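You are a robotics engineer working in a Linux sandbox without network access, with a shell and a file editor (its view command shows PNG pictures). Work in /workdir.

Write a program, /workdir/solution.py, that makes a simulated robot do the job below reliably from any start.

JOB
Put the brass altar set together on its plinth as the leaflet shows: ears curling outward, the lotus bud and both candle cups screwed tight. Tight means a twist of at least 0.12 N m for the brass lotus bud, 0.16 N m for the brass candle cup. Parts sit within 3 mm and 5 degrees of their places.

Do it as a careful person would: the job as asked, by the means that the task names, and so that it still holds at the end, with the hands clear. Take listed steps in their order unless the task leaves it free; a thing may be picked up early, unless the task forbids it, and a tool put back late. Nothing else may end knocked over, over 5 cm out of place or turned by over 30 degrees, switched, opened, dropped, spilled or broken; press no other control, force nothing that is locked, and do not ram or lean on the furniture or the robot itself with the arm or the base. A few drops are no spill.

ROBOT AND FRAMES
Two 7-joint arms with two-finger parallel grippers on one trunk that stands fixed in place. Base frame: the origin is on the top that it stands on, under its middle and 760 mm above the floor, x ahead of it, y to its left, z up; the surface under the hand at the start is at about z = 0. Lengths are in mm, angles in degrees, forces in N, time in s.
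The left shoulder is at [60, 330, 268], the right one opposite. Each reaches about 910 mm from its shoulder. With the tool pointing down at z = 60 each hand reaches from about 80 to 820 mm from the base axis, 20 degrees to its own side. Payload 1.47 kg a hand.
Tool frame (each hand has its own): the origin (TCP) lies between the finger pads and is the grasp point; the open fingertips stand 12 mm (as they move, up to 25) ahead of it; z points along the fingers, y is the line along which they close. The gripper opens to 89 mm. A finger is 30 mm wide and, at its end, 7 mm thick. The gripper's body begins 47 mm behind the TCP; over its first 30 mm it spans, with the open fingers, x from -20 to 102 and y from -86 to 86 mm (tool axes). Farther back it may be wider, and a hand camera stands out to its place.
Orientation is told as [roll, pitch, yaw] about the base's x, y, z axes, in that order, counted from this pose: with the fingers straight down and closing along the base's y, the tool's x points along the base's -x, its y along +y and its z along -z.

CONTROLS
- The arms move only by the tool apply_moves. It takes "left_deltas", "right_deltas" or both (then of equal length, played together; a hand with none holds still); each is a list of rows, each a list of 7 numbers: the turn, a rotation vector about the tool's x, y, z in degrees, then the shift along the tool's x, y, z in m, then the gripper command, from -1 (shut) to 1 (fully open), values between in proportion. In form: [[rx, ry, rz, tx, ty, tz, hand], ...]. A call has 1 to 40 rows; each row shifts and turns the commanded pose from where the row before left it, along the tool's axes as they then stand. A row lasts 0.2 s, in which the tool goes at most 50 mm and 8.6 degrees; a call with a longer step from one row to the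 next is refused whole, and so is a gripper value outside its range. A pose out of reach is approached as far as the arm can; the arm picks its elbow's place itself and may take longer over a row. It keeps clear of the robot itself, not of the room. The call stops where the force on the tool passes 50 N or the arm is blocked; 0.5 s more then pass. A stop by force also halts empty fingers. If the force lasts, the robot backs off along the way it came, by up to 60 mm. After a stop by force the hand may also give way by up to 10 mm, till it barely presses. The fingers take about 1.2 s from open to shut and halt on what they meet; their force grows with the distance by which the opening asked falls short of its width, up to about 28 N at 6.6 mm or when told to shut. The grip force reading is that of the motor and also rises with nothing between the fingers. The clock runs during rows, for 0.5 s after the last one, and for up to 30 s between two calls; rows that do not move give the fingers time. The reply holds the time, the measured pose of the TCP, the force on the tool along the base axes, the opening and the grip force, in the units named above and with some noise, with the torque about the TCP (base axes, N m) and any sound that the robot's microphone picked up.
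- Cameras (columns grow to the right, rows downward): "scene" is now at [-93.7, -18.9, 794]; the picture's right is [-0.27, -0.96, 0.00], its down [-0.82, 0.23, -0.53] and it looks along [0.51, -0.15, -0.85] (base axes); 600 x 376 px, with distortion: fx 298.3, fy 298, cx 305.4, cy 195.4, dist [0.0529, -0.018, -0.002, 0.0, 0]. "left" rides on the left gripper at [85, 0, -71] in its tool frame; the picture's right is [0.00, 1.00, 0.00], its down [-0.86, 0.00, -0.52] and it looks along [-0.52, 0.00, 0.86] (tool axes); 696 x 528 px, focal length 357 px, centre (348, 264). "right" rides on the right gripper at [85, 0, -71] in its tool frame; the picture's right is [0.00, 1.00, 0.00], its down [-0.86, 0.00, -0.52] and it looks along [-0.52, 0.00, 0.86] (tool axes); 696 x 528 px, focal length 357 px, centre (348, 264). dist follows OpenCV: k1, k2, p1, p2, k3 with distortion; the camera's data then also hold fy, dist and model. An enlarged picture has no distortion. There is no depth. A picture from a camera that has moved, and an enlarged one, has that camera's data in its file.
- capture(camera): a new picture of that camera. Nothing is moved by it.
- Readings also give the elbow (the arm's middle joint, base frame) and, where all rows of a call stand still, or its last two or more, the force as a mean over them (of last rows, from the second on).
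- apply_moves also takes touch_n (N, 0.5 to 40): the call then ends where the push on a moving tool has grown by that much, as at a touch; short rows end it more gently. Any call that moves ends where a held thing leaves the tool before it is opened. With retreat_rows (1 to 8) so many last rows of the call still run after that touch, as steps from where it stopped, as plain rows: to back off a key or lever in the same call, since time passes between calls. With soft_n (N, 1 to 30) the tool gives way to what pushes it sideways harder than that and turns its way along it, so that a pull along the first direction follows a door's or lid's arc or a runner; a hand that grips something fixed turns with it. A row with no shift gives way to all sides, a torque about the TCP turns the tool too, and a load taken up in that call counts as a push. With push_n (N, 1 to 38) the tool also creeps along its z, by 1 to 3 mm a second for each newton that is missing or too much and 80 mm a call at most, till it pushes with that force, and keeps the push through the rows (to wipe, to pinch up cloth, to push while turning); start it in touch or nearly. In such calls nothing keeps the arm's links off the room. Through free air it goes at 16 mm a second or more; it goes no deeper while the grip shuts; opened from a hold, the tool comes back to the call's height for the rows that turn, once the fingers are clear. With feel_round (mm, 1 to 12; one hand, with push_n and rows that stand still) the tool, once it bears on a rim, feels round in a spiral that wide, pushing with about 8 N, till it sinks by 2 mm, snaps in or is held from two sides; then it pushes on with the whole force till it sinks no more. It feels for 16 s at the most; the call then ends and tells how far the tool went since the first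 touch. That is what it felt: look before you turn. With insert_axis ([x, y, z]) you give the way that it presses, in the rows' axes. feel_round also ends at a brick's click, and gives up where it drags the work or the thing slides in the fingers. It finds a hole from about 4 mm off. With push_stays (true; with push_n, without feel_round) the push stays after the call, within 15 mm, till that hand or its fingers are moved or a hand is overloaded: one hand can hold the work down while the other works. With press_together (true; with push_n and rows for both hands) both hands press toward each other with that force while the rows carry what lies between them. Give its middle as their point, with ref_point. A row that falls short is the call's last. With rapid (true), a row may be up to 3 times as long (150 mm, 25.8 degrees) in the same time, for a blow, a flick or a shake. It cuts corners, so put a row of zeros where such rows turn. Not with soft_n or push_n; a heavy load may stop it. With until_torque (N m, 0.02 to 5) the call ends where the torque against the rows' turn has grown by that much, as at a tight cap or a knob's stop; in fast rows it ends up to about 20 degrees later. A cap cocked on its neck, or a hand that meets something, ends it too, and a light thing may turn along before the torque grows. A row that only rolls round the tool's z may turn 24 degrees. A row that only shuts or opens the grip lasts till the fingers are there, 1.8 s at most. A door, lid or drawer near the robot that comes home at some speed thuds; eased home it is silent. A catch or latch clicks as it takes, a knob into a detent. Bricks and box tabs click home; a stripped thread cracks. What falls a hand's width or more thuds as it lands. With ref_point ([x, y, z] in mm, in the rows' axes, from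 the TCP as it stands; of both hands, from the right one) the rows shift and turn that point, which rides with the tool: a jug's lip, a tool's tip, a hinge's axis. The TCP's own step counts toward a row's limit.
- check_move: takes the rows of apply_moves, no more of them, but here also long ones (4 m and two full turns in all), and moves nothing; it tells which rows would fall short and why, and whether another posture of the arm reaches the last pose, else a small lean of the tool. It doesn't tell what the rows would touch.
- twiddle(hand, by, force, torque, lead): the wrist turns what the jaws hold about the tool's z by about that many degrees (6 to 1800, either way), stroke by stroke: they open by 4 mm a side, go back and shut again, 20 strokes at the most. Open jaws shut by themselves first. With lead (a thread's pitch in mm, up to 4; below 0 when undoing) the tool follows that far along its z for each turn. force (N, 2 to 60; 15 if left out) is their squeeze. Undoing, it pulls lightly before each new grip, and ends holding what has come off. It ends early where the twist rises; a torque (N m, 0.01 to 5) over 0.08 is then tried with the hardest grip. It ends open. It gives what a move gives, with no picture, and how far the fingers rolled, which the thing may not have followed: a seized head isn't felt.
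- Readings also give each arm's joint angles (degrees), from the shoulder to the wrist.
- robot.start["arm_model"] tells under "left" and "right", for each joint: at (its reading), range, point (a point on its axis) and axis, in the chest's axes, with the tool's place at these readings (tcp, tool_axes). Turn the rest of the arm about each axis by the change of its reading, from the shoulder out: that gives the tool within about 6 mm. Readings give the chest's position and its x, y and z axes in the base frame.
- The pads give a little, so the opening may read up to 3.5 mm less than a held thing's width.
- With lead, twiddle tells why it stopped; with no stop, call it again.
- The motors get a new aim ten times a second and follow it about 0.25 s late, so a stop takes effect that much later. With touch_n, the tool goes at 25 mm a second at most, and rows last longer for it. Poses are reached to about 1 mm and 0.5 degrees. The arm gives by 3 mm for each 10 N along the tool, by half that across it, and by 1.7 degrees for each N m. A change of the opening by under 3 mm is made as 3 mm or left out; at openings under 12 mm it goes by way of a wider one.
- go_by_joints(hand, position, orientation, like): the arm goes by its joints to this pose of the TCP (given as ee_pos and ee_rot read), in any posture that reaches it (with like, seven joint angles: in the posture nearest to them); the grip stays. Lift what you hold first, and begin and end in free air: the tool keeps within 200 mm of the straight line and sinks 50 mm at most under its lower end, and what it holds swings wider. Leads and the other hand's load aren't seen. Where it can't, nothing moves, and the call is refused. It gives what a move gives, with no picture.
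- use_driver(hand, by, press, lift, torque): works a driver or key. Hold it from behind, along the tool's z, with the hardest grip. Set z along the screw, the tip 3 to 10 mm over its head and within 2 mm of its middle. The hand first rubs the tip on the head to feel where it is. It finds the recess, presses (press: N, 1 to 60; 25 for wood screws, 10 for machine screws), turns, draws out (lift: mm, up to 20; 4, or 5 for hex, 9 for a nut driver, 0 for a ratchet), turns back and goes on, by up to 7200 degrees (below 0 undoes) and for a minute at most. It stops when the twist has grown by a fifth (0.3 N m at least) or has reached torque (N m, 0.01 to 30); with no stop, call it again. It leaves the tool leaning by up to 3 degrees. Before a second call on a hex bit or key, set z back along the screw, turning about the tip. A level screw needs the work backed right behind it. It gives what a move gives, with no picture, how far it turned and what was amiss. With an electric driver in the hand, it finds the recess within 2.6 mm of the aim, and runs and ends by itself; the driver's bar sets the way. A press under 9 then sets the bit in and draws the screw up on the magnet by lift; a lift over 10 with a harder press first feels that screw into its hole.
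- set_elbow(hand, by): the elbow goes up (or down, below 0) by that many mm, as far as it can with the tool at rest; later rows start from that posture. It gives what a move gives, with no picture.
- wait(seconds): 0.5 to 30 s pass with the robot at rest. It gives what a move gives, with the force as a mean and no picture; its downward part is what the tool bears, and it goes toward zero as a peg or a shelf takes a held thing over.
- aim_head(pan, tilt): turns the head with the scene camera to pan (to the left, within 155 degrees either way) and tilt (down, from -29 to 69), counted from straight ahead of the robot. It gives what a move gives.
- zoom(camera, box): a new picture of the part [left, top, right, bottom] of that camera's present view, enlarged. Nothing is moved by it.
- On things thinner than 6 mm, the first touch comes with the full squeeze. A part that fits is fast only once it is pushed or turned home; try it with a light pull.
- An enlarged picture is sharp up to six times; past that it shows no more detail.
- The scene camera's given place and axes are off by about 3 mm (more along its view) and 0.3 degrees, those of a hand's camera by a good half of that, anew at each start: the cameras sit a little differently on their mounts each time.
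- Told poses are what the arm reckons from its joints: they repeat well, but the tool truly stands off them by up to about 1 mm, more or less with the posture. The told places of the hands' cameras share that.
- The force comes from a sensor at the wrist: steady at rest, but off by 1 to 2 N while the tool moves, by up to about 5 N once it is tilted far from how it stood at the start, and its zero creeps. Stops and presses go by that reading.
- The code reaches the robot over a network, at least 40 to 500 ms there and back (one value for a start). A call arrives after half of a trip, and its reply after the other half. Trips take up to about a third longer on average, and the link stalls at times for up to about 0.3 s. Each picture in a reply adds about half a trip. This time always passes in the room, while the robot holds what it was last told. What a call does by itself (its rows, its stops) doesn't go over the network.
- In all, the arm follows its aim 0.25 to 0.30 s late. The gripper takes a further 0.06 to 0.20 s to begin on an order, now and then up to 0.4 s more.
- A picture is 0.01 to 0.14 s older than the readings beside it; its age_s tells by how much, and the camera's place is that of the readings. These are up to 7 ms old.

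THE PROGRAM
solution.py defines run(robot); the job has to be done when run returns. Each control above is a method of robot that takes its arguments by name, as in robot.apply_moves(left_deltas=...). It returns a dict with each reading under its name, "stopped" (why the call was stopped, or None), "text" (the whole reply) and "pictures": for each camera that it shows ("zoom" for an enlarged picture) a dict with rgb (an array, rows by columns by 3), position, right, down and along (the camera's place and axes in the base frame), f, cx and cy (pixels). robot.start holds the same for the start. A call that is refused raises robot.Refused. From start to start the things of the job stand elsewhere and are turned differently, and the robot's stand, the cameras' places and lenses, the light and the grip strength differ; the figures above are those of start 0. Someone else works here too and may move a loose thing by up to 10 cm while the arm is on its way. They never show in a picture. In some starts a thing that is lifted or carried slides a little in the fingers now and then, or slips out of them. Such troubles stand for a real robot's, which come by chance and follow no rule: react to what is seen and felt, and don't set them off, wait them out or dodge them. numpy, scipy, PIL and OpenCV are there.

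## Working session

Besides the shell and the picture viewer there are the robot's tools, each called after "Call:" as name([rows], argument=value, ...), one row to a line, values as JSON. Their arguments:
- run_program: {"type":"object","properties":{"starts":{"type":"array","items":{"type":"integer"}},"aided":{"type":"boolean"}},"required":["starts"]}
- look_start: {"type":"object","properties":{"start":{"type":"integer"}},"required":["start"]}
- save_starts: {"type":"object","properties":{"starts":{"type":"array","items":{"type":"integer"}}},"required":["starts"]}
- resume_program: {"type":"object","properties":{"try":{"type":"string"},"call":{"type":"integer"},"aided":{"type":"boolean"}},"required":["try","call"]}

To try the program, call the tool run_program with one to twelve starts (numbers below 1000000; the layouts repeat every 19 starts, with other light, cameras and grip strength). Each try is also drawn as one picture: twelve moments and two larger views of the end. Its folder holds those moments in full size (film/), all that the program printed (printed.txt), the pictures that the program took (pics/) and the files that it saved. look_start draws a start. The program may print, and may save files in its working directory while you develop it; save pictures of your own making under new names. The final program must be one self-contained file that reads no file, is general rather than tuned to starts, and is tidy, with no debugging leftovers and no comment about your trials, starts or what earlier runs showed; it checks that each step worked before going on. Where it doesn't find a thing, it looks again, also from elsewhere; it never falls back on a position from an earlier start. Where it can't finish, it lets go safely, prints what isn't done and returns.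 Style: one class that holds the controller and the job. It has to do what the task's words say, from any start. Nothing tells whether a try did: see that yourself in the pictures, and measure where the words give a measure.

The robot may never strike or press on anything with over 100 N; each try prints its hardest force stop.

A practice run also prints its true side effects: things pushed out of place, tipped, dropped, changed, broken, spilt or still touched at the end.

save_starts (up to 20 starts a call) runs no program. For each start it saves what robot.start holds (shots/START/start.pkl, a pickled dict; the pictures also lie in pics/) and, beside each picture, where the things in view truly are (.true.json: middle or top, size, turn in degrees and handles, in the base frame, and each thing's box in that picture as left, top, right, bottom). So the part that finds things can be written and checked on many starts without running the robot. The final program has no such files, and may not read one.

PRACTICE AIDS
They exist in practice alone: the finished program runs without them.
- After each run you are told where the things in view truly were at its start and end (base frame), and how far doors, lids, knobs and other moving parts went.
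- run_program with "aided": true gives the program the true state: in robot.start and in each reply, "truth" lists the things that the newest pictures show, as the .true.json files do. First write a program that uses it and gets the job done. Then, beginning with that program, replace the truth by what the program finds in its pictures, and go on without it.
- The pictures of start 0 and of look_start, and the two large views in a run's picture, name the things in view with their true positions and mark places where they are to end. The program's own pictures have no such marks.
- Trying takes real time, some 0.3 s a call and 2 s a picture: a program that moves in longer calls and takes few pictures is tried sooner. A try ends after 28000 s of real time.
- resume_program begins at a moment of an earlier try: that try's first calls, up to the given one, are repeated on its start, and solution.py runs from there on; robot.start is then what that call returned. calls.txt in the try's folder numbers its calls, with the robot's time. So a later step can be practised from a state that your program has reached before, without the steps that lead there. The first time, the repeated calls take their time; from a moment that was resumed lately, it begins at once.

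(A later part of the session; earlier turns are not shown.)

```bash
cd /workdir; python3 dev/sum.py runs/031_start81 | cut -c1-260 | head -60; grep -n "twist\|>screw" runs/031_start81/log.txt | awk '{printf "%s ", ($2=="twist"? substr($3,1,5):$0)} END{print ""}' | cut -c1-2500
```

```text
== runs/031_start81
 [ #None] >survey 0 real=0
 [first candlestick #58]  HELD candlestick 21 d [-0.32 -0.63 7.86] -0.2 None
 [censer #126]  HELD censer 34 d [ 0.16 -0.04 2.28] 0.1 None
 [second cup #581]  #581 t=1184.7 apply3 push_n=5 feel_round=2 r p 422.7 56.6 185.5 F 2.3 0.3 4.3 Tz 0.02 w 26.4 g 28 q 43 13 4 108 -1 58 -125 the right tool went since the first touch: [-0.3, -0.8, 0.0]
 [second cup #587]  fit measure candlestick [97] m=0.26 n=31 sw=0.00 d= [ 2.44 -0. 0.11] [ 0. -0. 0.]
 [second cup #587] >search plinth real=1452
 [second cup #591]  fit measure candlestick [99] m=0.00 n=36 sw=0.00 d= [0. 0. 0.] [ 0. 0. -0.]
 [second cup #591] >search plinth real=1472
 [second cup #595]  fit measure candlestick [101] m=0.28 n=43 sw=0.00 d= [5.44 0.18 0.16] [ 0. -0. 0.]
 [second cup #595] >search plinth real=1482
 [second cup #597]  !! examine the candlestick cannot be made out
 [second cup #597]  !! hover the candlestick cannot be made out
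 [second cup #597]  !! insert the candlestick cannot be made out
 [second cup #597]  !! mount the candlestick cannot be made out
 [second cup #605] >survey 1 real=1504
 [second cup #632] >look_at_seat second candlestick real=1549
 [second cup #652]  fit look_at_seat candlestick [120] m=0.30 n=184 sw=0.00 d= [-3.77 -0.32 0.49] [ 1.7 1.12 -0.08]
 [second candlestick #682] >look_at_seat second pan real=1633
 [second candlestick #686]  fit look_at_seat pan [126] m=0.10 n=209 sw=0.00 d= [ 2.54 -1.75 2.09] [-0.03 1.2 0.03]
 [second pan #715] >look_at_seat second cup real=1686
 [second pan #718]  fit look_at_seat cup [132] m=0.19 n=135 sw=0.00 d= [-0.73 -3.14 -1.27] [ 0.5 -0.28 0.01]
 [second cup #745]  #745 t=1530.6 apply13 push_n=7 l p 423.4 57.1 183.0 F 0.6 -1.3 6.6 Tz -0.01 w 25.9 g 28 q 45 0 -8 125 0 55 -175 left hand out of reach, approached as far as the arm can: row 5 (row 5: joint 7 at its end (1 is at the shoulder); sh
 [second cup #751]  #751 t=1541.1 apply13 push_n=7 l p 423.7 57.2 183.0 F 1.3 -0.9 2.5 Tz -0.06 w 26.4 g 28 q 144 -80 -70 118 -72 102 -176 left hand out of reach, approached as far as the arm can: row 2 (row 2: joint 7 at its end (1 is at the should
 [second cup #754]  #754 t=1545.2 apply4 l p 423.7 57.1 183.3 F 1.3 0.0 0.6 Tz -0.04 w 38.4 g 0 q 153 -99 -60 117 -85 121 -175 left hand out of reach, approached as far as the arm can: row 1 (row 1: joint 7 at its end (1 is at the shoulder); short b
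 [second cup #758]  #758 t=1550.6 apply13 push_n=7 l p 423.7 58.3 183.4 F 0.5 0.5 6.3 Tz -0.01 w 26.4 g 28 q 152 -96 -62 117 -82 118 -175 left hand out of reach, approached as far as the arm can: row 2 (row 2: joint 7 at its end (1 is at the shoulde
 [second cup #761]  #761 t=1554.8 apply4 l p 422.9 58.4 183.4 F 1.4 -0.3 0.4 Tz -0.03 w 38.4 g 0 q 159 -108 -53 117 -91 131 -175 left hand out of reach, approached as far as the arm can: row 1 (row 1: joint 7 at its end (1 is at the shoulder); short
 [second cup #765]  #765 t=1560.2 apply13 push_n=7 l p 423.5 58.2 183.5 F 2.7 -0.4 6.3 Tz -0.03 w 26.4 g 28 q 156 -103 -57 117 -88 126 -175 left hand out of reach, approached as far as the arm can: row 2 (row 2: joint 7 at its end (1 is at the shoul
 [second cup #768]  #768 t=1564.1 apply4 l p 423.2 58.0 183.5 F 1.2 -0.2 0.5 Tz -0.03 w 38.4 g 0 q 158 -106 -55 117 -90 129 -175 left hand out of reach, approached as far as the arm can: row 1 (row 1: joint 7 at its end (1 is at the shoulder); short
 [second cup #771]  #771 t=1568.3 apply13 push_n=7 l p 423.3 58.1 183.3 F 2.9 -0.8 7.9 Tz -0.03 w 25.9 g 28 q 155 -103 -57 117 -87 125 -175 left hand out of reach, approached as far as the arm can: row 2 (row 2: joint 7 at its end (1 is at the shoul
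 [second cup #772]  #772 t=1569.4 apply4 push_n=1 l p 423.4 58.1 183.3 F 2.2 -0.6 7.4 Tz -0.05 w 25.9 g 27 q 156 -104 -56 117 -88 127 -175 left hand out of reach, approached as far as the arm can: row 1 (row 1: joint 7 at its end (1 is at the should
 [second cup #774]  #774 t=1572.2 apply4 l p 423.5 58.0 183.2 F 1.0 -0.3 0.3 Tz -0.04 w 38.4 g 0 q 156 -104 -56 117 -88 127 -175 left hand out of reach, approached as far as the arm can: row 1 (row 1: joint 7 at its end (1 is at the shoulder); short
 [second cup #777]  #777 t=1576.5 apply13 push_n=7 l p 423.5 57.9 182.9 F 1.4 -0.1 6.3 Tz -0.02 w 25.9 g 28 q 154 -101 -58 117 -86 123 -174 left hand out of reach, approached as far as the arm can: row 2 (row 2: joint 7 at its end (1 is at the shoul
 [second cup #780]  #780 t=1580.5 apply4 l p 422.8 57.7 182.7 F 1.3 0.0 0.0 Tz -0.03 w 38.1 g 0 q 157 -105 -56 117 -89 127 -175 left hand out of reach, approached as far as the arm can: row 1 (row 1: joint 7 at its end (1 is at the shoulder); short 
 [second cup #783]  #783 t=1584.7 apply13 push_n=7 l p 423.2 58.0 182.7 F 0.1 0.4 6.2 Tz -0.01 w 25.9 g 28 q 155 -102 -58 117 -86 124 -175 left hand out of reach, approached as far as the arm can: row 2 (row 2: joint 7 at its end (1 is at the should
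 [second cup #786]  #786 t=1588.7 apply4 l p 423.2 58.0 182.6 F 1.2 -0.1 0.4 Tz -0.02 w 38.1 g 0 q 155 -102 -58 117 -86 124 -175 left hand out of reach, approached as far as the arm can: row 1 (row 1: joint 7 at its end (1 is at the shoulder); short
 [second cup #789]  #789 t=1592.9 apply13 push_n=7 l p 423.4 58.0 183.1 F 0.4 0.3 6.2 Tz -0.01 w 25.9 g 28 q 153 -99 -60 117 -84 120 -175 left hand out of reach, approached as far as the arm can: row 2 (row 2: joint 7 at its end (1 is at the shoulde
 [second cup #792]  #792 t=1596.9 apply4 l p 423.1 58.6 182.6 F 1.2 -0.3 0.4 Tz -0.05 w 37.6 g 0 q 160 -108 -52 117 -91 132 -175 left hand out of reach, approached as far as the arm can: row 1 (row 1: joint 7 at its end (1 is at the shoulder); short
 [second cup #795]  #795 t=1601.1 apply13 push_n=7 l p 423.1 57.5 182.6 F 1.2 0.7 6.5 Tz -0.01 w 25.6 g 28 q 157 -106 -55 117 -89 128 -175 left hand out of reach, approached as far as the arm can: row 2 (row 2: joint 7 at its end (1 is at the should
 [second cup #798]  #798 t=1605.2 apply4 l p 423.4 58.7 181.6 F 1.2 -0.2 0.3 Tz -0.05 w 37.6 g 0 q 157 -105 -56 117 -88 127 -175 left hand out of reach, approached as far as the arm can: row 1 (row 1: joint 7 at its end (1 is at the shoulder); short
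 [second cup #801]  #801 t=1609.4 apply13 push_n=7 l p 423.2 57.8 182.9 F 0.4 -0.2 6.3 Tz -0.02 w 25.6 g 28 q 155 -102 -58 117 -86 124 -175 left hand out of reach, approached as far as the arm can: row 2 (row 2: joint 7 at its end (1 is at the shoul
 [second cup #804]  #804 t=1613.5 apply4 l p 422.9 58.0 182.3 F 1.3 0.0 0.4 Tz -0.04 w 38.1 g 0 q 159 -108 -53 118 -91 131 -175 left hand out of reach, approached as far as the arm can: row 1 (row 1: joint 7 at its end (1 is at the shoulder); short 
 [second cup #807]  #807 t=1617.5 apply13 push_n=7 l p 423.4 58.2 183.2 F 0.5 -0.1 6.4 Tz -0.01 w 25.6 g 27 q 157 -105 -56 117 -89 127 -175 left hand out of reach, approached as far as the arm can: row 2 (row 2: joint 7 at its end (1 is at the shoul
 [second cup #810]  #810 t=1621.4 apply4 l p 422.2 58.2 183.0 F 1.3 -0.3 0.4 Tz -0.03 w 38.1 g 0 q 158 -106 -55 117 -89 128 -175 left hand out of reach, approached as far as the arm can: row 1 (row 1: joint 7 at its end (1 is at the shoulder); short
 [second cup #814]  #814 t=1626.8 apply13 push_n=7 l p 423.2 57.6 183.3 F 1.2 0.4 6.1 Tz -0.01 w 25.9 g 28 q 155 -102 -58 117 -86 124 -174 left hand out of reach, approached as far as the arm can: row 2 (row 2: joint 7 at its end (1 is at the should
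 [second cup #817]  #817 t=1630.9 apply4 l p 423.1 57.6 183.3 F 1.0 -0.1 0.5 Tz -0.04 w 38.1 g 0 q 156 -103 -57 117 -87 125 -175 left hand out of reach, approached as far as the arm can: row 1 (row 1: joint 7 at its end (1 is at the shoulder); short
 [second cup #820]  #820 t=1635.2 apply13 push_n=7 l p 423.2 58.1 183.0 F 0.3 0.2 6.0 Tz -0.01 w 25.9 g 28 q 154 -100 -59 117 -85 122 -174 left hand out of reach, approached as far as the arm can: row 2 (row 2: joint 7 at its end (1 is at the should
 [second cup #823]  #823 t=1639.2 apply4 l p 423.1 58.0 183.1 F 1.0 -0.3 0.4 Tz -0.03 w 38.4 g 0 q 157 -104 -56 117 -88 127 -175 left hand out of reach, approached as far as the arm can: row 1 (row 1: joint 7 at its end (1 is at the shoulder); short
 [second cup #826]  #826 t=1643.5 apply13 push_n=7 l p 423.1 58.0 182.8 F 0.2 0.0 6.4 Tz -0.02 w 26.4 g 28 q 155 -102 -58 118 -87 124 -175 left hand out of reach, approached as far as the arm can: row 2 (row 2: joint 7 at its end (1 is at the should
 [second cup #829]  #829 t=1647.3 apply4 l p 423.1 58.0 182.7 F 1.0 -0.1 0.5 Tz -0.04 w 38.4 g 0 q 155 -102 -58 118 -86 124 -175 left hand out of reach, approached as far as the arm can: row 1 (row 1: joint 7 at its end (1 is at the shoulder); short
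 [second cup #832]  #832 t=1651.5 apply13 push_n=7 l p 423.2 57.7 183.1 F 0.5 0.4 6.1 Tz -0.02 w 26.4 g 28 q 153 -98 -60 117 -84 121 -175 left hand out of reach, approached as far as the arm can: row 2 (row 2: joint 7 at its end (1 is at the shoulde
 [second cup #835]  #835 t=1655.6 apply4 l p 423.1 57.8 183.2 F 0.8 -0.3 0.4 Tz -0.04 w 38.4 g 0 q 157 -104 -56 117 -88 127 -175 left hand out of reach, approached as far as the arm can: row 1 (row 1: joint 7 at its end (1 is at the shoulder); short
 [second cup #838]  #838 t=1659.8 apply13 push_n=7 l p 423.2 57.8 182.9 F 0.5 0.3 6.2 Tz -0.02 w 25.9 g 28 q 155 -101 -58 117 -86 124 -174 left hand out of reach, approached as far as the arm can: row 2 (row 2: joint 7 at its end (1 is at the should
 [second cup #841]  #841 t=1663.9 apply4 l p 422.2 58.0 182.6 F 1.0 -0.2 0.8 Tz -0.04 w 38.4 g 0 q 160 -109 -52 117 -92 132 -175 left hand out of reach, approached as far as the arm can: row 1 (row 1: joint 7 at its end (1 is at the shoulder); short
 [second cup #844]  #844 t=1668.2 apply13 push_n=7 l p 423.7 57.8 182.8 F 0.3 -1.6 8.3 Tz -0.02 w 25.9 g 27 q 158 -106 -55 117 -90 129 -175 left hand out of reach, approached as far as the arm can: row 2 (row 2: joint 7 at its end (1 is at the shoul
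 [second cup #845]  #845 t=1669.2 apply4 push_n=1 l p 423.7 57.8 182.8 F 0.1 -1.2 8.0 Tz -0.04 w 25.9 g 28 q 159 -108 -53 117 -92 131 -175 left hand out of reach, approached as far as the arm can: row 1 (row 1: joint 7 at its end (1 is at the should
 [second cup #847]  #847 t=1672.0 apply4 l p 423.7 57.7 182.8 F 0.9 -0.1 0.6 Tz -0.04 w 38.4 g 0 q 159 -108 -53 117 -91 131 -175 left hand out of reach, approached as far as the arm can: row 1 (row 1: joint 7 at its end (1 is at the shoulder); short
 [second cup #850]  #850 t=1676.4 apply13 push_n=7 l p 423.6 57.7 182.8 F 0.8 0.5 6.4 Tz -0.01 w 25.9 g 28 q 157 -105 -55 117 -89 128 -175 left hand out of reach, approached as far as the arm can: row 2 (row 2: joint 7 at its end (1 is at the should
 [second cup #852]  !! screw the second cup does not get tight
 [second cup #855] >survey 2 real=1924
416:>screw bud real=669 0.03 0.05 0.023 0.03 0.04 0.01 0.03 0.01 0.069 0.17 691:>screw first cup real=1114 0.01 0.03 0.0 0.01 0.02 0.120 0.233 1079:>screw second cup real=1731 0.019 -0.01 0.04 0.0 0.0 0.009 0.03 0.019 0.019 0.030 0.019 0.03 0.03 0.030 0.009 0.02 0.009 0.01 1282:>screw second cup real=1988 0.010 -0.01 -0.03 0.010 0.030 0.030 0.0 0.03 0.010 0.0 0.02 0.010 0.020 0.010 0.010 0.02 0.02 0.020 1483:>screw second cup real=2264 0.02 0.0 -0.00 -0.01 0.02 0.0 0.02 0.030 0.020 0.009 0.0 0.02 0.0 0.010 0.020 0.030 0.03 0.020 1679:>screw second cup real=2590 0.010 0.04 0.1 0.056 0.0 0.060 0.030 0.09 0.066 0.036 0.08 0.063 0.07 0.076 0.08 0.046 0.016 0.09 1999:>screw second cup real=3140 0.16 0.163 0.199 0.046 0.033 0.07 0.026 0.05 0.030 0.060 0.03 0.1 0.063 0.046 0.073 -0.00 0.08 0.033 2326:>screw second cup real=3753 0.060 0.156 0.173 0.076 0.053 0.073 0.023 0.09 0.013 0.08 0.023 0.04 0.08 0.066 0.053 0.049 0.053 0.06 2656:>screw second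 cup real=4345 0.11 0.183 0.123 0.023 0.1 0.013 0.04 0.08 0.026 0.010 0.09 0.076 0.063 0.056 0.060 0.04 0.1 0.046 Traceback (most recent call last):
  File "/workdir/dev/sum.py", line 18, in <module>
    P(re.sub(r' r -?[\d.]+ -?[\d.]+ -?[\d.]+ F',' F',l))
    ~^^^^^^^^^^^^^^^^^^^^^^^^^^^^^^^^^^^^^^^^^^^^^^^^^^^
  File "/workdir/dev/sum.py", line 8, in P
    def P(x): print(f' [{step} #{call}]',x[:230])
              ~~~~~^^^^^^^^^^^^^^^^^^^^^^^^^^^^^^
BrokenPipeError: [Errno 32] Broken pipe
```

```bash
cd /workdir && for s in 70 71 72 73 75 76 78 79 80; do echo -n "$s: "; grep "twist\|>screw" runs/031_start$s/log.txt | awk '{printf "%s ", ($1=="twist"? substr($2,1,4):"|")} END{print ""}'; done; cat dev/show.sh
```

```text
70: | 0.01 0.01 0.02 0.03 0.04 0.02 0.03 0.11 0.22 | 0.01 0.01 0.03 0.01 0.03 0.13 0.25 | 0.03 0.02 0.02 0.03 0.03 0.15 0.23 
71: | 0.02 0.03 0.02 0.03 0.01 0.01 0.03 0.14 0.20 | 0.01 0.03 0.03 0.03 0.0 0.16 0.25 | 0.0 0.02 0.03 0.03 0.02 0.12 0.28 
72: | 0.01 0.03 0.04 0.01 0.03 0.03 0.02 0.06 0.17 | 0.03 0.01 0.01 0.02 0.02 0.11 0.25 | 0.02 0.02 0.03 0.03 -0.0 0.13 0.22 
73: | 0.02 0.0 0.01 0.02 0.02 0.04 0.01 0.11 0.22 | 0.01 0.03 0.02 0.02 0.05 0.29 | 0.02 0.03 0.02 0.01 -0.0 0.13 0.27 
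75: | 0.03 0.03 0.03 0.04 0.00 0.04 -0.0 0.06 0.21 | 0.03 0.03 0.03 0.03 0.03 0.09 0.24 | 0.03 0.03 0.02 0.03 0.03 0.14 0.29 
76: | 0.02 0.04 0.01 0.03 0.01 0.01 0.01 0.09 0.23 | 0.03 0.02 0.02 0.02 0.03 0.19 0.31 | 0.04 0.03 0.03 0.04 0.01 0.18 0.31 
78: | 0.02 0.02 0.01 0.00 0.03 0.03 0.01 0.1 0.23 | 0.00 0.03 0.02 0.00 0.05 0.23 | -0.0 0.03 0.02 0.01 -0.0 0.18 0.28 
79: | 0.03 0.03 0.02 0.03 0.01 0.02 0.01 0.14 0.20 | 0.03 0.01 0.01 0.03 0.03 0.12 0.27 | 0.03 0.03 0.00 -0.0 0.03 0.13 0.28 
80: | 0.03 0.01 0.01 0.04 0.01 0.01 0.02 0.09 0.23 | 0.03 0.02 0.02 0.03 0.03 0.13 0.27 | 0.01 0.03 0.04 0.02 0.02 0.18 0.31 
#!/bin/bash
python3 - "$@" <<'P'
import sys,re
run,a,b=sys.argv[1],int(sys.argv[2]),int(sys.argv[3]); w=int(sys.argv[4]) if len(sys.argv)>4 else 150; n=0
for l in open(f'/workdir/runs/{run}/log.txt'):
    m=re.search(r'#(\d+)',l); n=int(m[1]) if m else n
    if a<=n<=b:
        l=re.sub(' +',' ',l.rstrip())
        if w<=150: l=re.sub(r' q [-\d ]*',' ',re.sub(r' r -?[\d.]+ -?[\d.]+ -?[\d.]+ F',' F',l))
        print(re.sub(r' t=[\d.]+| sw=0.00|; the commanded pose.*| \((right|left) hand\)| real=\d+','',l)[:w])
P
```

```bash
cd /workdir && dev/show.sh 031_start81 545 660 170 | cut -c1-420
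```

```text
 #545 apply13 r p 348.8 -303.5 86.5 r 0.0 -0.4 104.9 F 0.5 0.1 -0.1 Tz 0.0 w 38.4 g 0 q 6 -20 -1 164 0 37 80
 #546 apply8 touch_n=5 r p 348.5 -303.3 52.1 r -0.1 0.3 104.9 F 0.4 0.1 0.0 Tz 0.0 w 38.4 g 0 q 6 -13 0 165 -1 28 81
 look 90 #547
 fit reach_for cup [90] m=0.80 n=274 d= [ 0.51 -0.69 0.16] [-0.03 0. -0. ] at [ 349.34 -304.22 0.09]
 fit reach_for cup [89, 90] m=0.68 n=529 d= [ 0.03 -0.06 -0.2 ] [-0.01 -0. 0. ] at [ 348.86 -303.59 -0.28]
 #548 apply3 touch_n=4 r p 349.1 -303.4 46.3 r 0.3 0.1 104.9 F 0.5 -0.2 0.0 Tz 0.0 w 38.4 g 0 q 6 -11 -1 165 0 27 81
>pick cup
 #549 apply1 r p 349.1 -303.4 46.4 r 0.3 0.0 104.9 F 0.6 0.0 0.2 Tz 0.0 w 26.4 g 28 q 6 -11 -1 165 0 27 81
 #550 apply7 r p 349.2 -303.6 68.3 r 0.2 0.1 104.9 F 0.5 -0.3 -0.9 Tz -0.01 w 26.4 g 28 q 6 -16 0 164 0 32 81
>insert second cup
>hover cup False
>examine candlestick
 #551 apply3 r p 348.7 -303.6 98.8 r 0.3 0.1 104.9 F 0.3 0.1 -0.7 Tz 0.0 w 26.4 g 28 q 6 -23 0 163 0 40 81
 #552 apply40 r p 436.0 -93.6 265.2 r 0.1 0.0 -90.6 F 0.5 -0.2 -0.8 Tz 0.0 w 26.4 g 28 q 37 -6 -5 118 -1 68 -57
 #553 apply24 r p 421.4 57.0 262.7 r 0.2 0.0 -0.2 F 0.3 0.1 -1.0 Tz 0.0 w 26.4 g 28 q 42 10 5 99 -1 71 -132
 look 91 #554
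 fit measure candlestick [91] m=0.86 n=35 d= [-0.13 0.28 0.99] [-0. -0. -0.] at [423.4 58.38 26.37]
 look 92 #555
 held cup 92 d [ 0.42 -0.28 -0.14] 0.1 None
 #556 apply4 r p 423.0 57.6 232.6 r 0.5 -0.4 -6.3 F 0.5 -0.1 -0.7 Tz 0.0 w 26.4 g 28 q 47 11 0 103 0 66 -127
 #557 apply6 touch_n=4 r p 422.7 57.5 208.2 r 0.5 -0.4 -6.3 F 0.6 0.0 -0.7 Tz 0.0 w 26.4 g 28 q 47 12 0 105 0 62 -127
 look 93 #558
 fit measure candlestick [93] m=1.00 n=47 d= [-0.38 -0.23 0.46] [-0.01 0. -0. ] at [423.02 58.15 26.83]
 fit measure candlestick [91, 93] m=0.99 n=84 d= [-0.56 -0.17 0.72] [-0.02 0. 0. ] at [422.84 58.22 27.09]
 #559 apply3 touch_n=4 r p 421.5 58.1 199.6 r 0.9 -0.9 -6.8 F 0.6 0.2 -0.9 Tz 0.0 w 26.4 g 28 q 47 12 0 107 0 60 -126
 #560 apply2 touch_n=4 r p 422.7 57.6 199.2 r 0.9 -0.9 -6.8 F 0.5 0.1 -0.8 Tz 0.0 w 26.4 g 28 q 47 12 0 107 0 60 -126
 #561 apply2 touch_n=4 r p 421.4 58.0 200.0 r 0.9 -0.9 -6.8 F 0.6 -0.1 -0.7 Tz 0.0 w 26.4 g 28 q 47 12 0 107 0 60 -126
 #562 apply2 touch_n=4 r p 421.5 58.0 199.9 r 0.9 -0.9 -6.8 F 0.6 -0.1 -1.0 Tz 0.0 w 26.4 g 28 q 47 12 0 107 0 60 -126
 #563 apply2 touch_n=4 r p 422.2 57.8 199.1 r 0.9 -0.9 -6.8 F 0.5 0.0 -0.9 Tz 0.0 w 26.4 g 28 q 47 12 0 107 0 60 -126
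 #564 apply4 touch_n=3.5 r p 422.2 57.3 185.6 r 0.9 -0.9 -6.8 F 1.2 0.2 0.6 Tz 0.0 w 26.4 g 27 q 47 13 0 108 0 58 -126 STOP 4: touch
 #565 apply2 touch_n=6 r p 422.8 57.4 185.7 r 0.8 -0.8 -6.8 F 1.1 -0.3 4.5 Tz 0.01 w 26.4 g 28 q 47 13 0 108 0 58 -126
 #566 apply4 r p 422.3 56.9 185.9 r 1.0 -0.9 -6.8 F 1.4 0.7 0.2 Tz 0.0 w 26.4 g 28 q 47 13 0 109 0 57 -126
 #567 apply6 r p 421.6 57.0 198.6 r 0.9 -0.9 -6.8 F 0.4 0.2 -0.8 Tz 0.0 w 26.4 g 28 q 47 12 0 108 0 59 -126
>hover cup True
>examine candlestick
 #568 apply3 r p 422.2 57.0 231.9 r 0.9 -0.9 -6.8 F 0.4 -0.2 -0.5 Tz 0.0 w 26.4 g 28 q 46 10 1 104 0 64 -126
 #569 apply6 r p 421.4 57.3 264.4 r 0.1 -0.1 -0.1 F 0.5 0.1 -0.8 Tz 0.0 w 26.4 g 28 q 45 10 2 98 0 71 -133
 look 94 #570
 fit measure candlestick [94] m=1.00 n=35 d= [-0.06 -0.07 0.29] [ 0.01 -0. 0. ] at [422.78 58.15 27.38]
 look 95 #571
 held cup 95 d [ 0.04 -0.01 -0.15] 0.1 None
 #572 apply4 r p 421.7 57.8 232.1 r 0.5 -0.6 -6.1 F 0.3 -0.1 -1.0 Tz 0.0 w 26.4 g 28 q 46 11 2 103 0 65 -126
 #573 apply6 touch_n=4 r p 422.5 57.0 208.6 r 0.5 -0.6 -6.6 F 0.4 0.0 -0.7 Tz 0.0 w 26.4 g 27 q 45 12 2 106 -1 62 -126
 look 96 #574
 fit measure candlestick [96] m=1.00 n=47 d= [ 0.01 0.04 -0.38] [-0. 0. 0.] at [422.79 58.19 26.99]
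 fit measure candlestick [94, 96] m=1.00 n=82 d= [-0.02 0.03 -0.3 ] [0.01 0. 0. ] at [422.76 58.18 27.08]
 #575 apply3 touch_n=4 r p 421.5 58.7 199.7 r 0.5 -0.6 -6.6 F 0.5 0.1 -0.5 Tz 0.0 w 26.4 g 28 q 45 12 2 106 -1 60 -126
 #576 apply2 touch_n=4 r p 421.4 57.5 199.2 r 0.5 -0.6 -6.6 F 0.4 0.1 -0.8 Tz -0.01 w 26.4 g 28 q 45 12 2 107 -1 60 -126
 #577 apply2 touch_n=4 r p 422.6 57.3 198.9 r 0.5 -0.6 -6.6 F 0.5 0.1 -0.5 Tz 0.0 w 26.4 g 28 q 45 12 2 107 -1 60 -126
 #578 apply2 touch_n=4 r p 421.5 58.9 199.8 r 0.5 -0.6 -6.6 F 0.2 0.0 -0.8 Tz 0.0 w 26.4 g 28 q 45 12 2 106 -1 60 -126
 #579 apply2 touch_n=4 r p 422.4 57.5 199.4 r 0.5 -0.6 -6.6 F 0.4 0.0 -0.9 Tz 0.0 w 26.4 g 28 q 45 12 2 107 -1 60 -126
 #580 apply5 touch_n=3.5 r p 423.0 57.2 193.4 r 0.5 -0.6 -6.6 F 1.0 -0.3 -0.6 Tz 0.0 w 26.4 g 28 q 45 13 2 107 -1 59 -126 STOP 3: touch
 #581 apply3 push_n=5 feel_round=2 r p 422.7 56.6 185.5 r 1.0 -0.7 -7.2 F 2.3 0.3 4.3 Tz 0.02 w 26.4 g 28 q 43 13 4 108 -1 58 -125 the right tool went since the first tou
 #582 apply2 touch_n=6 r p 423.0 56.8 185.4 r 0.9 -0.7 -6.8 F 1.8 0.4 8.2 Tz 0.0 w 26.4 g 28 q 43 13 4 108 -1 58 -126
 #583 apply3 r p 422.3 56.7 185.5 r 1.0 -0.9 -6.8 F 2.6 0.4 4.3 Tz 0.01 w 26.4 g 28 q 43 13 4 109 -1 57 -125
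 #584 apply6 r p 420.5 56.2 193.8 r 0.7 -0.4 -6.8 F 0.5 -0.3 -4.7 Tz -0.01 w 26.4 g 28 q 43 12 4 108 -1 59 -126
>hover cup True
>examine candlestick
 #585 apply3 r p 420.2 55.2 233.9 r 0.7 -0.4 -6.8 F 0.5 0.0 -5.1 Tz 0.0 w 26.4 g 28 q 42 10 5 104 -1 65 -126
 #586 apply6 r p 422.1 57.9 263.5 r 0.2 -0.2 0.2 F 0.3 -0.2 -5.2 Tz -0.01 w 26.4 g 28 q 42 10 6 98 -1 71 -132
 look 97 #587
 fit measure candlestick [97] m=0.26 n=31 d= [ 2.44 -0. 0.11] [ 0. -0. 0.] at [425.2 58.17 27.19]
>search plinth
 #588 apply30 r p 410.7 -61.5 330.5 r 0.1 0.0 173.7 F 0.3 -0.2 -0.8 Tz -0.01 w 25.9 g 28 q 35 -7 2 108 0 79 44 heard: thud
 look 98 #589
 #590 apply10 r p 421.6 58.0 263.7 r 0.1 -0.1 -179.9 F 0.2 -0.2 -0.5 Tz -0.01 w 25.9 g 28 q 40 11 8 98 -2 72 48
 look 99 #591
 fit measure candlestick [99] m=0.00 n=36 d= [0. 0. 0.] [ 0. 0. -0.] at [422.94 57.53 27.25]
>search plinth
 #592 apply12 r p 410.3 -62.2 330.0 r 0.3 0.1 173.4 F 0.6 -0.2 -0.6 Tz -0.01 w 25.9 g 28 q 34 -7 4 108 0 79 44
 look 100 #593
 #594 apply12 r p 418.2 57.5 264.2 r -0.4 0.1 149.9 F 0.5 -0.3 -0.6 Tz 0.0 w 25.9 g 28 q 46 10 2 99 0 71 78
 look 101 #595
 fit measure candlestick [101] m=0.28 n=43 d= [5.44 0.18 0.16] [ 0. -0. 0.] at [424.56 57.89 27.41]
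>search plinth
 #596 apply9 r p 408.2 -62.1 330.0 r 0.3 -0.4 174.1 F 0.4 -0.1 -0.6 Tz -0.01 w 25.9 g 28 q 39 -7 -1 108 0 80 44
 look 102 #597
 !! examine the candlestick cannot be made out
 !! hover the candlestick cannot be made out
 !! insert the candlestick cannot be made out
 !! mount the candlestick cannot be made out
>let_go
>set_down
 #598 apply21 r p 221.1 13.9 98.8 r -0.1 -0.4 174.1 F 0.2 -0.1 -0.7 Tz 0.0 w 25.9 g 28 q 47 -5 18 146 3 39 68
 look 103 #599
 held cup 103 d [0. 0. 0.] 0.0 None
 #600 apply3 r p 220.1 15.2 98.1 r 0.4 -0.5 174.1 F 0.4 0.1 -0.6 Tz 0.0 w 25.9 g 28 q 47 -4 18 145 3 39 69
 #601 apply8 touch_n=4 r p 220.4 13.6 66.6 r 0.4 -0.5 174.1 F 0.2 -0.1 -0.6 Tz 0.0 w 25.9 g 28 q 46 1 19 147 0 33 71
 #602 apply10 touch_n=3 r p 220.9 13.9 47.9 r 0.4 -0.5 174.1 F 0.0 -0.6 1.0 Tz 0.0 w 25.9 g 28 q 46 4 18 147 -2 30 72 STOP 6: touch
 #603 apply1 r p 220.9 14.1 47.9 r 0.4 -0.5 174.1 F 0.1 -0.2 0.0 Tz 0.0 w 38.1 g 0 q 46 4 18 147 -2 30 72
 #604 apply2 r p 220.1 14.4 87.1 r 0.4 -0.2 174.2 F 0.4 -0.3 0.0 Tz -0.01 w 38.1 g 0 q 46 -3 19 146 2 37 70
 #605 apply14 r p 221.7 13.1 329.8 r 0.0 -0.1 174.1 F 0.1 0.0 0.0 Tz -0.01 w 38.1 g 0 q 45 -20 17 120 6 80 65
>survey 1
 #606 apply2 l p 274.9 702.0 420.2 r -0.1 -0.3 -120.0 F 0.8 -0.1 0.6 Tz -0.03 w 88.8 g 0 q -56 -6 -4 92 -1 94 0
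 #607 apply3 r p 221.3 13.4 400.2 r -0.2 0.0 174.2 F 0.2 -0.2 0.1 Tz -0.01 w 88.3 g 0 q 44 -18 17 106 5 91 66
 #608 go_by0 r p 275.0 -703.4 419.5 r -0.1 -0.2 120.0 F 0.2 -0.4 0.3 Tz 0.0 w 88.3 g 0 q -58 -6 -2 92 0 94 0
 #609 apply27 touch_n=6 r p 340.0 -814.7 419.8 r 0.3 0.2 120.0 F -0.1 0.0 0.1 Tz -0.01 w 88.3 g 0 q -58 24 -3 54 1 102 0
 #610 go_by0 l p 207.1 -74.1 419.9 r -0.3 25.1 109.8 F 0.8 -0.3 0.4 Tz -0.06 w 88.8 g 0 q 69 -28 1 121 0 62 0
 look 104 #611
 #612 go_by0 l p 412.6 84.1 420.4 r 0.0 25.0 144.8 F 1.0 -0.6 0.3 Tz -0.04 w 88.8 g 0 q 36 -28 0 120 0 62 0
 look 105 #613
 #614 go_by0 l p 276.1 701.4 419.6 r -0.2 -0.1 -120.1 F 0.9 -0.3 0.5 Tz -0.04 w 88.8 g 0 q -59 -7 -1 93 0 94 0
 #615 apply28 touch_n=6 l p 336.2 812.1 420.1 r 0.3 0.2 -120.1 F 0.5 -0.2 0.9 Tz -0.04 w 88.8 g 0 q -59 22 -2 56 1 102 -1 STOP 28: touch
 #616 apply4 l p 274.9 703.2 420.4 r 0.0 -0.3 -120.1 F 1.0 -0.1 0.7 Tz -0.03 w 88.8 g 0 q -57 -6 -3 92 0 95 0
 #617 go_by0 r p 260.5 -675.9 419.5 r -0.1 25.2 120.1 F -0.2 -0.4 -0.1 Tz 0.02 w 88.3 g 0 q -60 -34 0 125 0 63 0
 look 106 #618
 #619 go_by0 r p 406.8 -529.4 419.4 r 0.0 25.1 150.1 F 0.2 -0.4 0.5 Tz 0.01 w 88.3 g 0 q -30 -34 0 125 0 64 0
 look 107 #620
 #621 go_by0 r p 460.2 -329.5 419.4 r -0.1 25.1 179.9 F 0.4 -0.4 0.8 Tz 0.03 w 88.3 g 0 q 0 -33 0 125 0 64 0
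 look 108 #622
 #623 go_by0 r p 406.9 -130.5 420.0 r 0.0 24.9 -150.1 F 0.5 -0.4 0.9 Tz 0.03 w 88.3 g 0 q 29 -33 1 124 0 64 0
 look 109 #624
 #625 go_by0 r p 260.2 16.0 419.5 r 0.1 25.0 -119.9 F 0.3 -0.3 0.8 Tz 0.03 w 88.3 g 0 q 60 -33 0 125 0 64 0
 look 110 #626
 #627 go_by0 r p 145.9 -11.9 418.8 r -0.1 0.1 -104.9 F 0.2 0.0 0.0 Tz 0.0 w 88.3 g 0 q 72 -26 2 110 1 96 -1
 look 111 #628
 #629 go_by0 r p 379.4 -245.5 419.7 r 0.1 0.2 -165.2 F -0.2 -0.4 0.1 Tz -0.01 w 88.3 g 0 q 15 -26 0 110 0 96 0
 look 112 #630
 #631 go_by0 r p 293.7 -563.3 420.4 r 0.0 -0.1 135.2 F -0.1 -0.1 0.2 Tz 0.0 w 88.3 g 0 q -43 -25 -1 110 -1 96 0
 look 113 #632
 things [('plinth', [411.0, -59.0, 16.0], 0), ('candlestick', [400.0, -178.0, 88.0], 0), ('censer', [412.0, -59.0, 72.0], 0), ('ear', [419.0, 8.0, 114.0], 0), ('ear', [40
>look_at_seat second candlestick
 #633 go_by0 r p 275.4 -703.0 420.2 r 0.0 -0.3 119.9 F 0.0 -0.2 0.1 Tz -0.01 w 88.3 g 0 q -59 -6 -1 92 0 94 0
 #634 apply27 touch_n=6 r p 340.5 -815.5 420.3 r 0.0 0.4 120.0 F -0.2 -0.3 0.5 Tz -0.01 w 88.3 g 0 q -58 24 -2 53 1 102 0
>calibrate
 #635 go_by0 l p 407.8 -56.5 329.7 r -0.1 0.0 132.0 F 0.8 -0.1 0.9 Tz -0.04 w 88.8 g 0 q 45 8 3 90 0 82 0
 #636 apply18 l p 411.7 -58.7 270.4 r 0.0 0.2 22.2 F 0.8 -0.3 0.9 Tz -0.04 w 88.8 g 0 q 38 9 11 99 -2 72 -109
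 look 114 #637
 #638 apply18 l p 411.5 -59.3 270.6 r 0.1 -0.1 131.9 F 1.0 -0.1 0.9 Tz -0.04 w 88.8 g 0 q 43 9 6 99 -1 72 0
 look 115 #639
 #640 apply18 l p 412.1 -59.7 270.3 r 0.0 0.1 -118.0 F 0.8 -0.3 0.8 Tz -0.03 w 88.8 g 0 q 53 10 -6 98 1 72 109
 look 116 #641
 #642 apply6 l p 410.6 -59.6 178.7 r 0.3 -0.1 -118.0 F 0.9 -0.1 0.9 Tz -0.03 w 88.8 g 0 q 53 13 -5 110 1 58 109
 look 117 #643
 #644 apply3 l p 410.4 -59.3 263.9 r 0.3 -0.1 -118.1 F 0.8 -0.2 0.8 Tz -0.04 w 88.8 g 0 q 52 9 -5 100 1 71 109
 #645 apply19 l p 411.2 -59.7 181.2 r 0.0 -0.4 132.4 F 1.0 -0.2 0.7 Tz -0.03 w 88.8 g 0 q 44 13 5 108 -1 59 1
 look 118 #646
 #647 apply2 l p 411.1 -59.7 185.8 r 0.0 -0.3 132.4 F 0.9 -0.1 0.6 Tz -0.04 w 88.8 g 0 q 44 13 5 108 -1 60 1
 #648 apply18 l p 411.3 -60.1 185.6 r -0.1 -0.2 21.6 F 1.1 -0.2 0.9 Tz -0.03 w 88.8 g 0 q 36 13 13 108 -4 59 -108
 look 119 #649
 correction [-0.5 -0.96 -5.35 -0. -0.07 -0.04]
 #650 apply2 l p 411.8 -59.3 220.1 r -0.2 -0.2 21.7 F 0.8 -0.2 0.8 Tz -0.03 w 88.8 g 0 q 36 11 13 105 -3 64 -108
 #651 apply7 l p 371.1 57.8 176.3 r -0.1 -30.0 0.0 F 1.0 -0.2 0.7 Tz -0.02 w 88.8 g 0 q 30 -18 18 152 -34 30 -104
 look 120 #652
 fit look_at_seat candlestick [120] m=0.30 n=184 d= [-3.77 -0.32 0.49] [ 1.7 1.12 -0.08] at [419.51 58.02 25.38]
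>mount second candlestick
>examine candlestick
 #653 apply2 l p 372.0 57.5 181.2 r -0.2 -30.0 0.1 F 1.1 -0.2 0.9 Tz -0.02 w 88.8 g 0 q 30 -19 18 151 -33 30 -105
 #654 apply9 l p 371.0 57.4 330.6 r 0.0 0.0 -0.2 F 0.7 0.0 0.8 Tz -0.03 w 88.8 g 0 q 39 -13 2 114 0 79 -139
 #655 go_by0 l p 479.0 22.4 330.1 r -0.1 -0.2 164.9 F 0.9 -0.1 1.0 Tz -0.03 w 88.8 g 0 q 32 8 4 90 -1 82 22
 #656 apply5 l p 513.0 -1.6 276.1 r 0.0 0.0 164.9 F 0.9 0.1 0.8 Tz -0.03 w 88.8 g 0 q 32 17 4 88 -1 76 22
 look 121 #657
 identify candlestick -> candlestick [121] m=0.79 n=142 tilt=0 mid [510.27 -4.62 61.42] was [512. -2. 61.4]
>plan candlestick
 plan (np.float64(7.8), 'left', 'lean', 0, 0, 'goal', array([423.27, 58.34, 24.89]), [[37.0, 25.0, 0.0, 104.0, -0.0, 51.0, 142.0], [37.0, 5.0, 0.0, 129.0, -0.0, 46.0, 136
 #658 apply1 l p 512.9 -1.5 276.1 r 0.0 0.0 164.9 F 0.8 0.0 0.8 Tz -0.03 w 36.0 g 0 q 32 17 4 88 -1 76 22
 #659 apply2 l p 512.7 -1.9 294.0 r 0.0 0.0 164.8 F 0.7 -0.3 0.7 Tz -0.04 w 36.0 g 0 q 32 17 5 85 -1 78 22
 #660 apply20 l p 510.1 -5.0 282.3 r 0.0 0.0 -74.8 F 0.9 -0.1 0.8 Tz -0.03 w 36.0 g 0 q 46 17 -11 87 3 76 140
```

```bash
cd /workdir && for s in 75 78; do n=$(grep -n '!! .*wedged' runs/031_start$s/log.txt | head -1 | cut -d: -f1); c=$(head -$n runs/031_start$s/log.txt | grep -o '#[0-9]*' | tail -1 | tr -d '#'); echo == $s $c; dev/show.sh 031_start$s $((c-15)) $c 150; done
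```

```text
== 75 304
 look 68 #289
 fit reach_for bud [68] m=0.74 n=209 d= [-0.36 -0.27 0.13] [-0.01 0. 0. ] at [ 529.15 -290.35 0.05]
 fit reach_for bud [67, 68] m=0.73 n=421 d= [-0.28 -0.01 -0.31] [-0.01 0.02 0. ] at [ 529.24 -290.09 -0.38]
 #290 apply3 touch_n=4 r p 528.9 -289.9 34.8 F 0.0 -0.3 0.4 Tz 0.01 w 37.2 g 0 
>pick bud
 #291 apply1 r p 529.0 -289.8 35.0 F 0.3 0.3 0.3 Tz 0.0 w 24.4 g 28 
 #292 apply7 r p 529.2 -289.9 57.4 F 0.0 0.1 -0.3 Tz 0.0 w 24.4 g 28 
>insert bud
>hover bud False
>examine lid
 #293 apply3 r p 529.0 -290.1 87.8 F 0.3 -0.2 -0.9 Tz 0.0 w 24.4 g 28 
 #294 apply22 r p 353.1 -477.6 258.1 F 0.6 0.1 -0.7 Tz 0.0 w 24.0 g 28 
 look 69 #295
 fit measure lid [69] m=0.97 n=122 d= [-1.3 -1.26 -0.36] [ 0.01 -0.01 0. ] at [ 351.41 -479.31 111.43]
 look 70 #296
 HELD bud 70 d [ 0.12 -0.02 2.38] 0.3 None
 #297 apply4 r p 351.5 -478.8 228.5 F -0.1 0.3 -0.4 Tz 0.01 w 24.0 g 28 
 #298 apply6 touch_n=4 r p 352.0 -479.2 206.0 F -0.1 -0.4 -0.4 Tz 0.0 w 24.0 g 28 
 look 71 #299
 fit measure lid [71] m=0.93 n=99 d= [ 0.28 -0.02 -0.17] [ 0.01 -0.01 0. ] at [ 351.69 -479.33 111.26]
 fit measure lid [69, 71] m=0.95 n=221 d= [ 0.12 -0.03 -0.08] [ 0. -0.02 -0. ] at [ 351.53 -479.34 111.35]
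 #300 apply3 touch_n=4 r p 351.8 -479.1 196.6 F 0.0 -0.2 -0.5 Tz 0.01 w 24.0 g 27 
 #301 apply4 touch_n=3.5 r p 352.3 -479.0 191.9 F 1.2 0.5 0.1 Tz 0.01 w 24.0 g 28 STOP 3: touch
 #302 apply3 r p 352.1 -479.0 194.1 F 0.6 -0.1 -2.5 Tz 0.0 w 24.0 g 28 
 #303 apply4 r p 352.3 -479.0 192.0 F 0.5 0.4 -0.4 Tz 0.01 w 24.0 g 28 
 #304 apply1 r p 351.8 -479.9 192.0 F -0.3 0.0 0.3 Tz 0.0 w 37.2 g 0 
 !! insert the bud was wedged in its seat
 !! mount the bud was wedged in its seat
>let_go
== 78 258
 look 55 #243
 fit reach_for bud [55] m=0.76 n=206 d= [ 0.13 0.43 -0.03] [-0.03 -0. -0. ] at [ 332.91 -429.32 0.07]
 fit reach_for bud [54, 55] m=0.78 n=418 d= [-0.01 0.13 -0.27] [-0. -0.03 -0. ] at [ 332.77 -429.63 -0.18]
 #244 apply3 touch_n=4 r p 332.3 -429.5 35.4 F -0.4 0.0 -0.4 Tz 0.0 w 36.6 g 0 
>pick bud
 #245 apply1 r p 332.2 -429.4 35.3 F -0.3 -0.2 -0.4 Tz 0.01 w 24.4 g 28 
 #246 apply7 r p 332.8 -429.3 57.3 F -0.5 0.0 -1.4 Tz -0.01 w 24.4 g 28 
>insert bud
>hover bud False
>examine lid
 #247 apply3 r p 332.6 -429.3 87.8 F -0.5 0.0 -1.4 Tz 0.0 w 24.4 g 27 
 #248 apply24 r p 400.0 -101.8 262.7 F -0.2 -0.1 -1.2 Tz 0.0 w 24.4 g 28 
 look 56 #249
 fit measure lid [56] m=1.00 n=131 d= [ 0.37 0.61 -0.01] [ 0. -0. 0.] at [ 400.71 -101.29 111.31]
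 look 57 #250
 held bud 57 d [-0.05 0.19 -0.22] 0.1 None
 #251 apply3 r p 401.0 -100.7 262.7 F -0.1 -0.1 -1.2 Tz 0.01 w 24.4 g 28 
 #252 apply13 touch_n=4 r p 401.0 -100.9 202.2 F -0.2 0.0 -1.3 Tz 0.0 w 24.4 g 28 
 look 58 #253
 fit measure lid [58] m=0.97 n=87 d= [0.18 0.33 0.35] [-0.02 -0. -0. ] at [ 400.89 -100.96 111.67]
 fit measure lid [56, 58] m=0.99 n=216 d= [0.02 0.1 0.12] [-0. -0. -0.] at [ 400.73 -101.19 111.44]
 #254 apply3 touch_n=4 r p 400.7 -100.8 194.6 F -0.2 -0.2 -1.5 Tz 0.0 w 24.4 g 28 
 #255 apply4 touch_n=3.5 r p 400.8 -101.1 189.5 F -0.4 -0.4 -3.4 Tz 0.01 w 24.4 g 28 STOP 3: touch
 #256 apply3 r p 400.4 -101.0 193.9 F -0.1 -0.1 -3.3 Tz 0.0 w 24.4 g 28 
 #257 apply4 r p 400.9 -101.1 191.0 F -0.4 -0.9 -1.2 Tz 0.0 w 24.4 g 28 
 #258 apply1 r p 400.9 -101.1 191.0 F -0.2 0.0 -0.3 Tz 0.01 w 37.4 g 0 
 !! insert the bud was wedged in its seat
 !! mount the bud was wedged in its seat
>let_go
```

```bash
cd /workdir && for s in 70 75 78; do n=$(grep -n '!! .*slipped' runs/031_start$s/log.txt | head -1 | cut -d: -f1); c=$(head -$n runs/031_start$s/log.txt | grep -o '#[0-9]*' | tail -1 | tr -d '#'); echo == $s $c; dev/show.sh 031_start$s $((c-4)) $c 150; done; grep -c "heard" runs/031_start*/log.txt
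```

```text
== 70 429
 look 76 #425
 fit reach_for pan [76] m=0.96 n=259 d= [ 0.13 -0.79 0.18] [0.09 0.03 0. ] at [ 485.77 -473.99 -0.13]
 fit reach_for pan [75, 76] m=0.90 n=520 d= [ 0.11 -0.34 0.5 ] [0.04 0.01 0. ] at [ 485.74 -473.54 0.19]
 #426 apply3 touch_n=4 r p 485.6 -474.2 25.4 F -0.2 0.6 0.7 Tz 0.01 w 70.4 g 0 
>pick pan
 #427 apply1 r p 485.7 -474.2 25.7 F -0.1 0.6 1.0 Tz 0.02 w 58.5 g 27 
 #428 apply7 r p 485.6 -473.3 47.4 F 0.1 0.4 0.6 Tz 0.0 w 43.2 g 2 STOP 7: the held thing left the tool
 #429 apply6 r p 485.6 -473.3 47.3 F 0.3 0.4 0.7 Tz 0.0 w 0.0 g 23 
 !! pick the pan slipped out of the fingers
 !! mount the pan slipped out of the fingers
>let_go
== 75 231
 #227 apply1 r p 491.7 -252.8 35.2 F 0.5 -0.6 -0.6 Tz 0.01 w 24.8 g 28 
 #228 apply7 r p 491.9 -252.1 57.3 F 0.1 -0.3 -0.8 Tz 0.0 w 24.8 g 28 
>insert bud
>hover bud False
>examine lid
 #229 apply3 r p 491.9 -252.2 87.5 F 0.3 -0.3 -1.2 Tz 0.01 w 24.8 g 28 
 #230 apply30 r p 466.8 -334.8 87.2 F 0.3 0.3 -0.7 Tz 0.0 w 0.0 g 17 STOP 7: the held thing left the tool
 #231 apply6 r p 466.8 -334.5 87.0 F 0.2 0.2 -0.5 Tz 0.0 w 0.0 g 23 
 !! examine the bud slipped out of the fingers
 !! hover the bud slipped out of the fingers
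 !! insert the bud slipped out of the fingers
 !! mount the bud slipped out of the fingers
>let_go
== 78 431
 #427 apply3 touch_n=4 r p 425.3 -380.0 31.8 F -1.0 -0.1 0.0 Tz -0.03 w 38.5 g 0 
>pick cup
 #428 apply1 r p 425.4 -380.2 31.8 F -0.8 -0.1 -0.2 Tz -0.02 w 26.3 g 28 
 #429 apply7 r p 425.3 -380.0 53.2 F -0.9 0.3 -1.1 Tz -0.01 w 25.9 g 28 
>set_down
 #430 apply3 r p 425.4 -380.4 102.0 F -1.0 0.1 -0.2 Tz -0.03 w 0.0 g 10 STOP 3: the held thing left the tool
 #431 apply6 r p 425.0 -380.2 101.8 F -1.1 0.3 -0.3 Tz -0.02 w 0.0 g 21 
 !! set_down the cup slipped out of the fingers
 !! mount the cup slipped out of the fingers
>let_go
runs/031_start70/log.txt:0
runs/031_start71/log.txt:0
runs/031_start72/log.txt:0
runs/031_start73/log.txt:0
runs/031_start75/log.txt:0
runs/031_start76/log.txt:0
runs/031_start78/log.txt:0
runs/031_start79/log.txt:0
runs/031_start80/log.txt:0
runs/031_start81/log.txt:1
```

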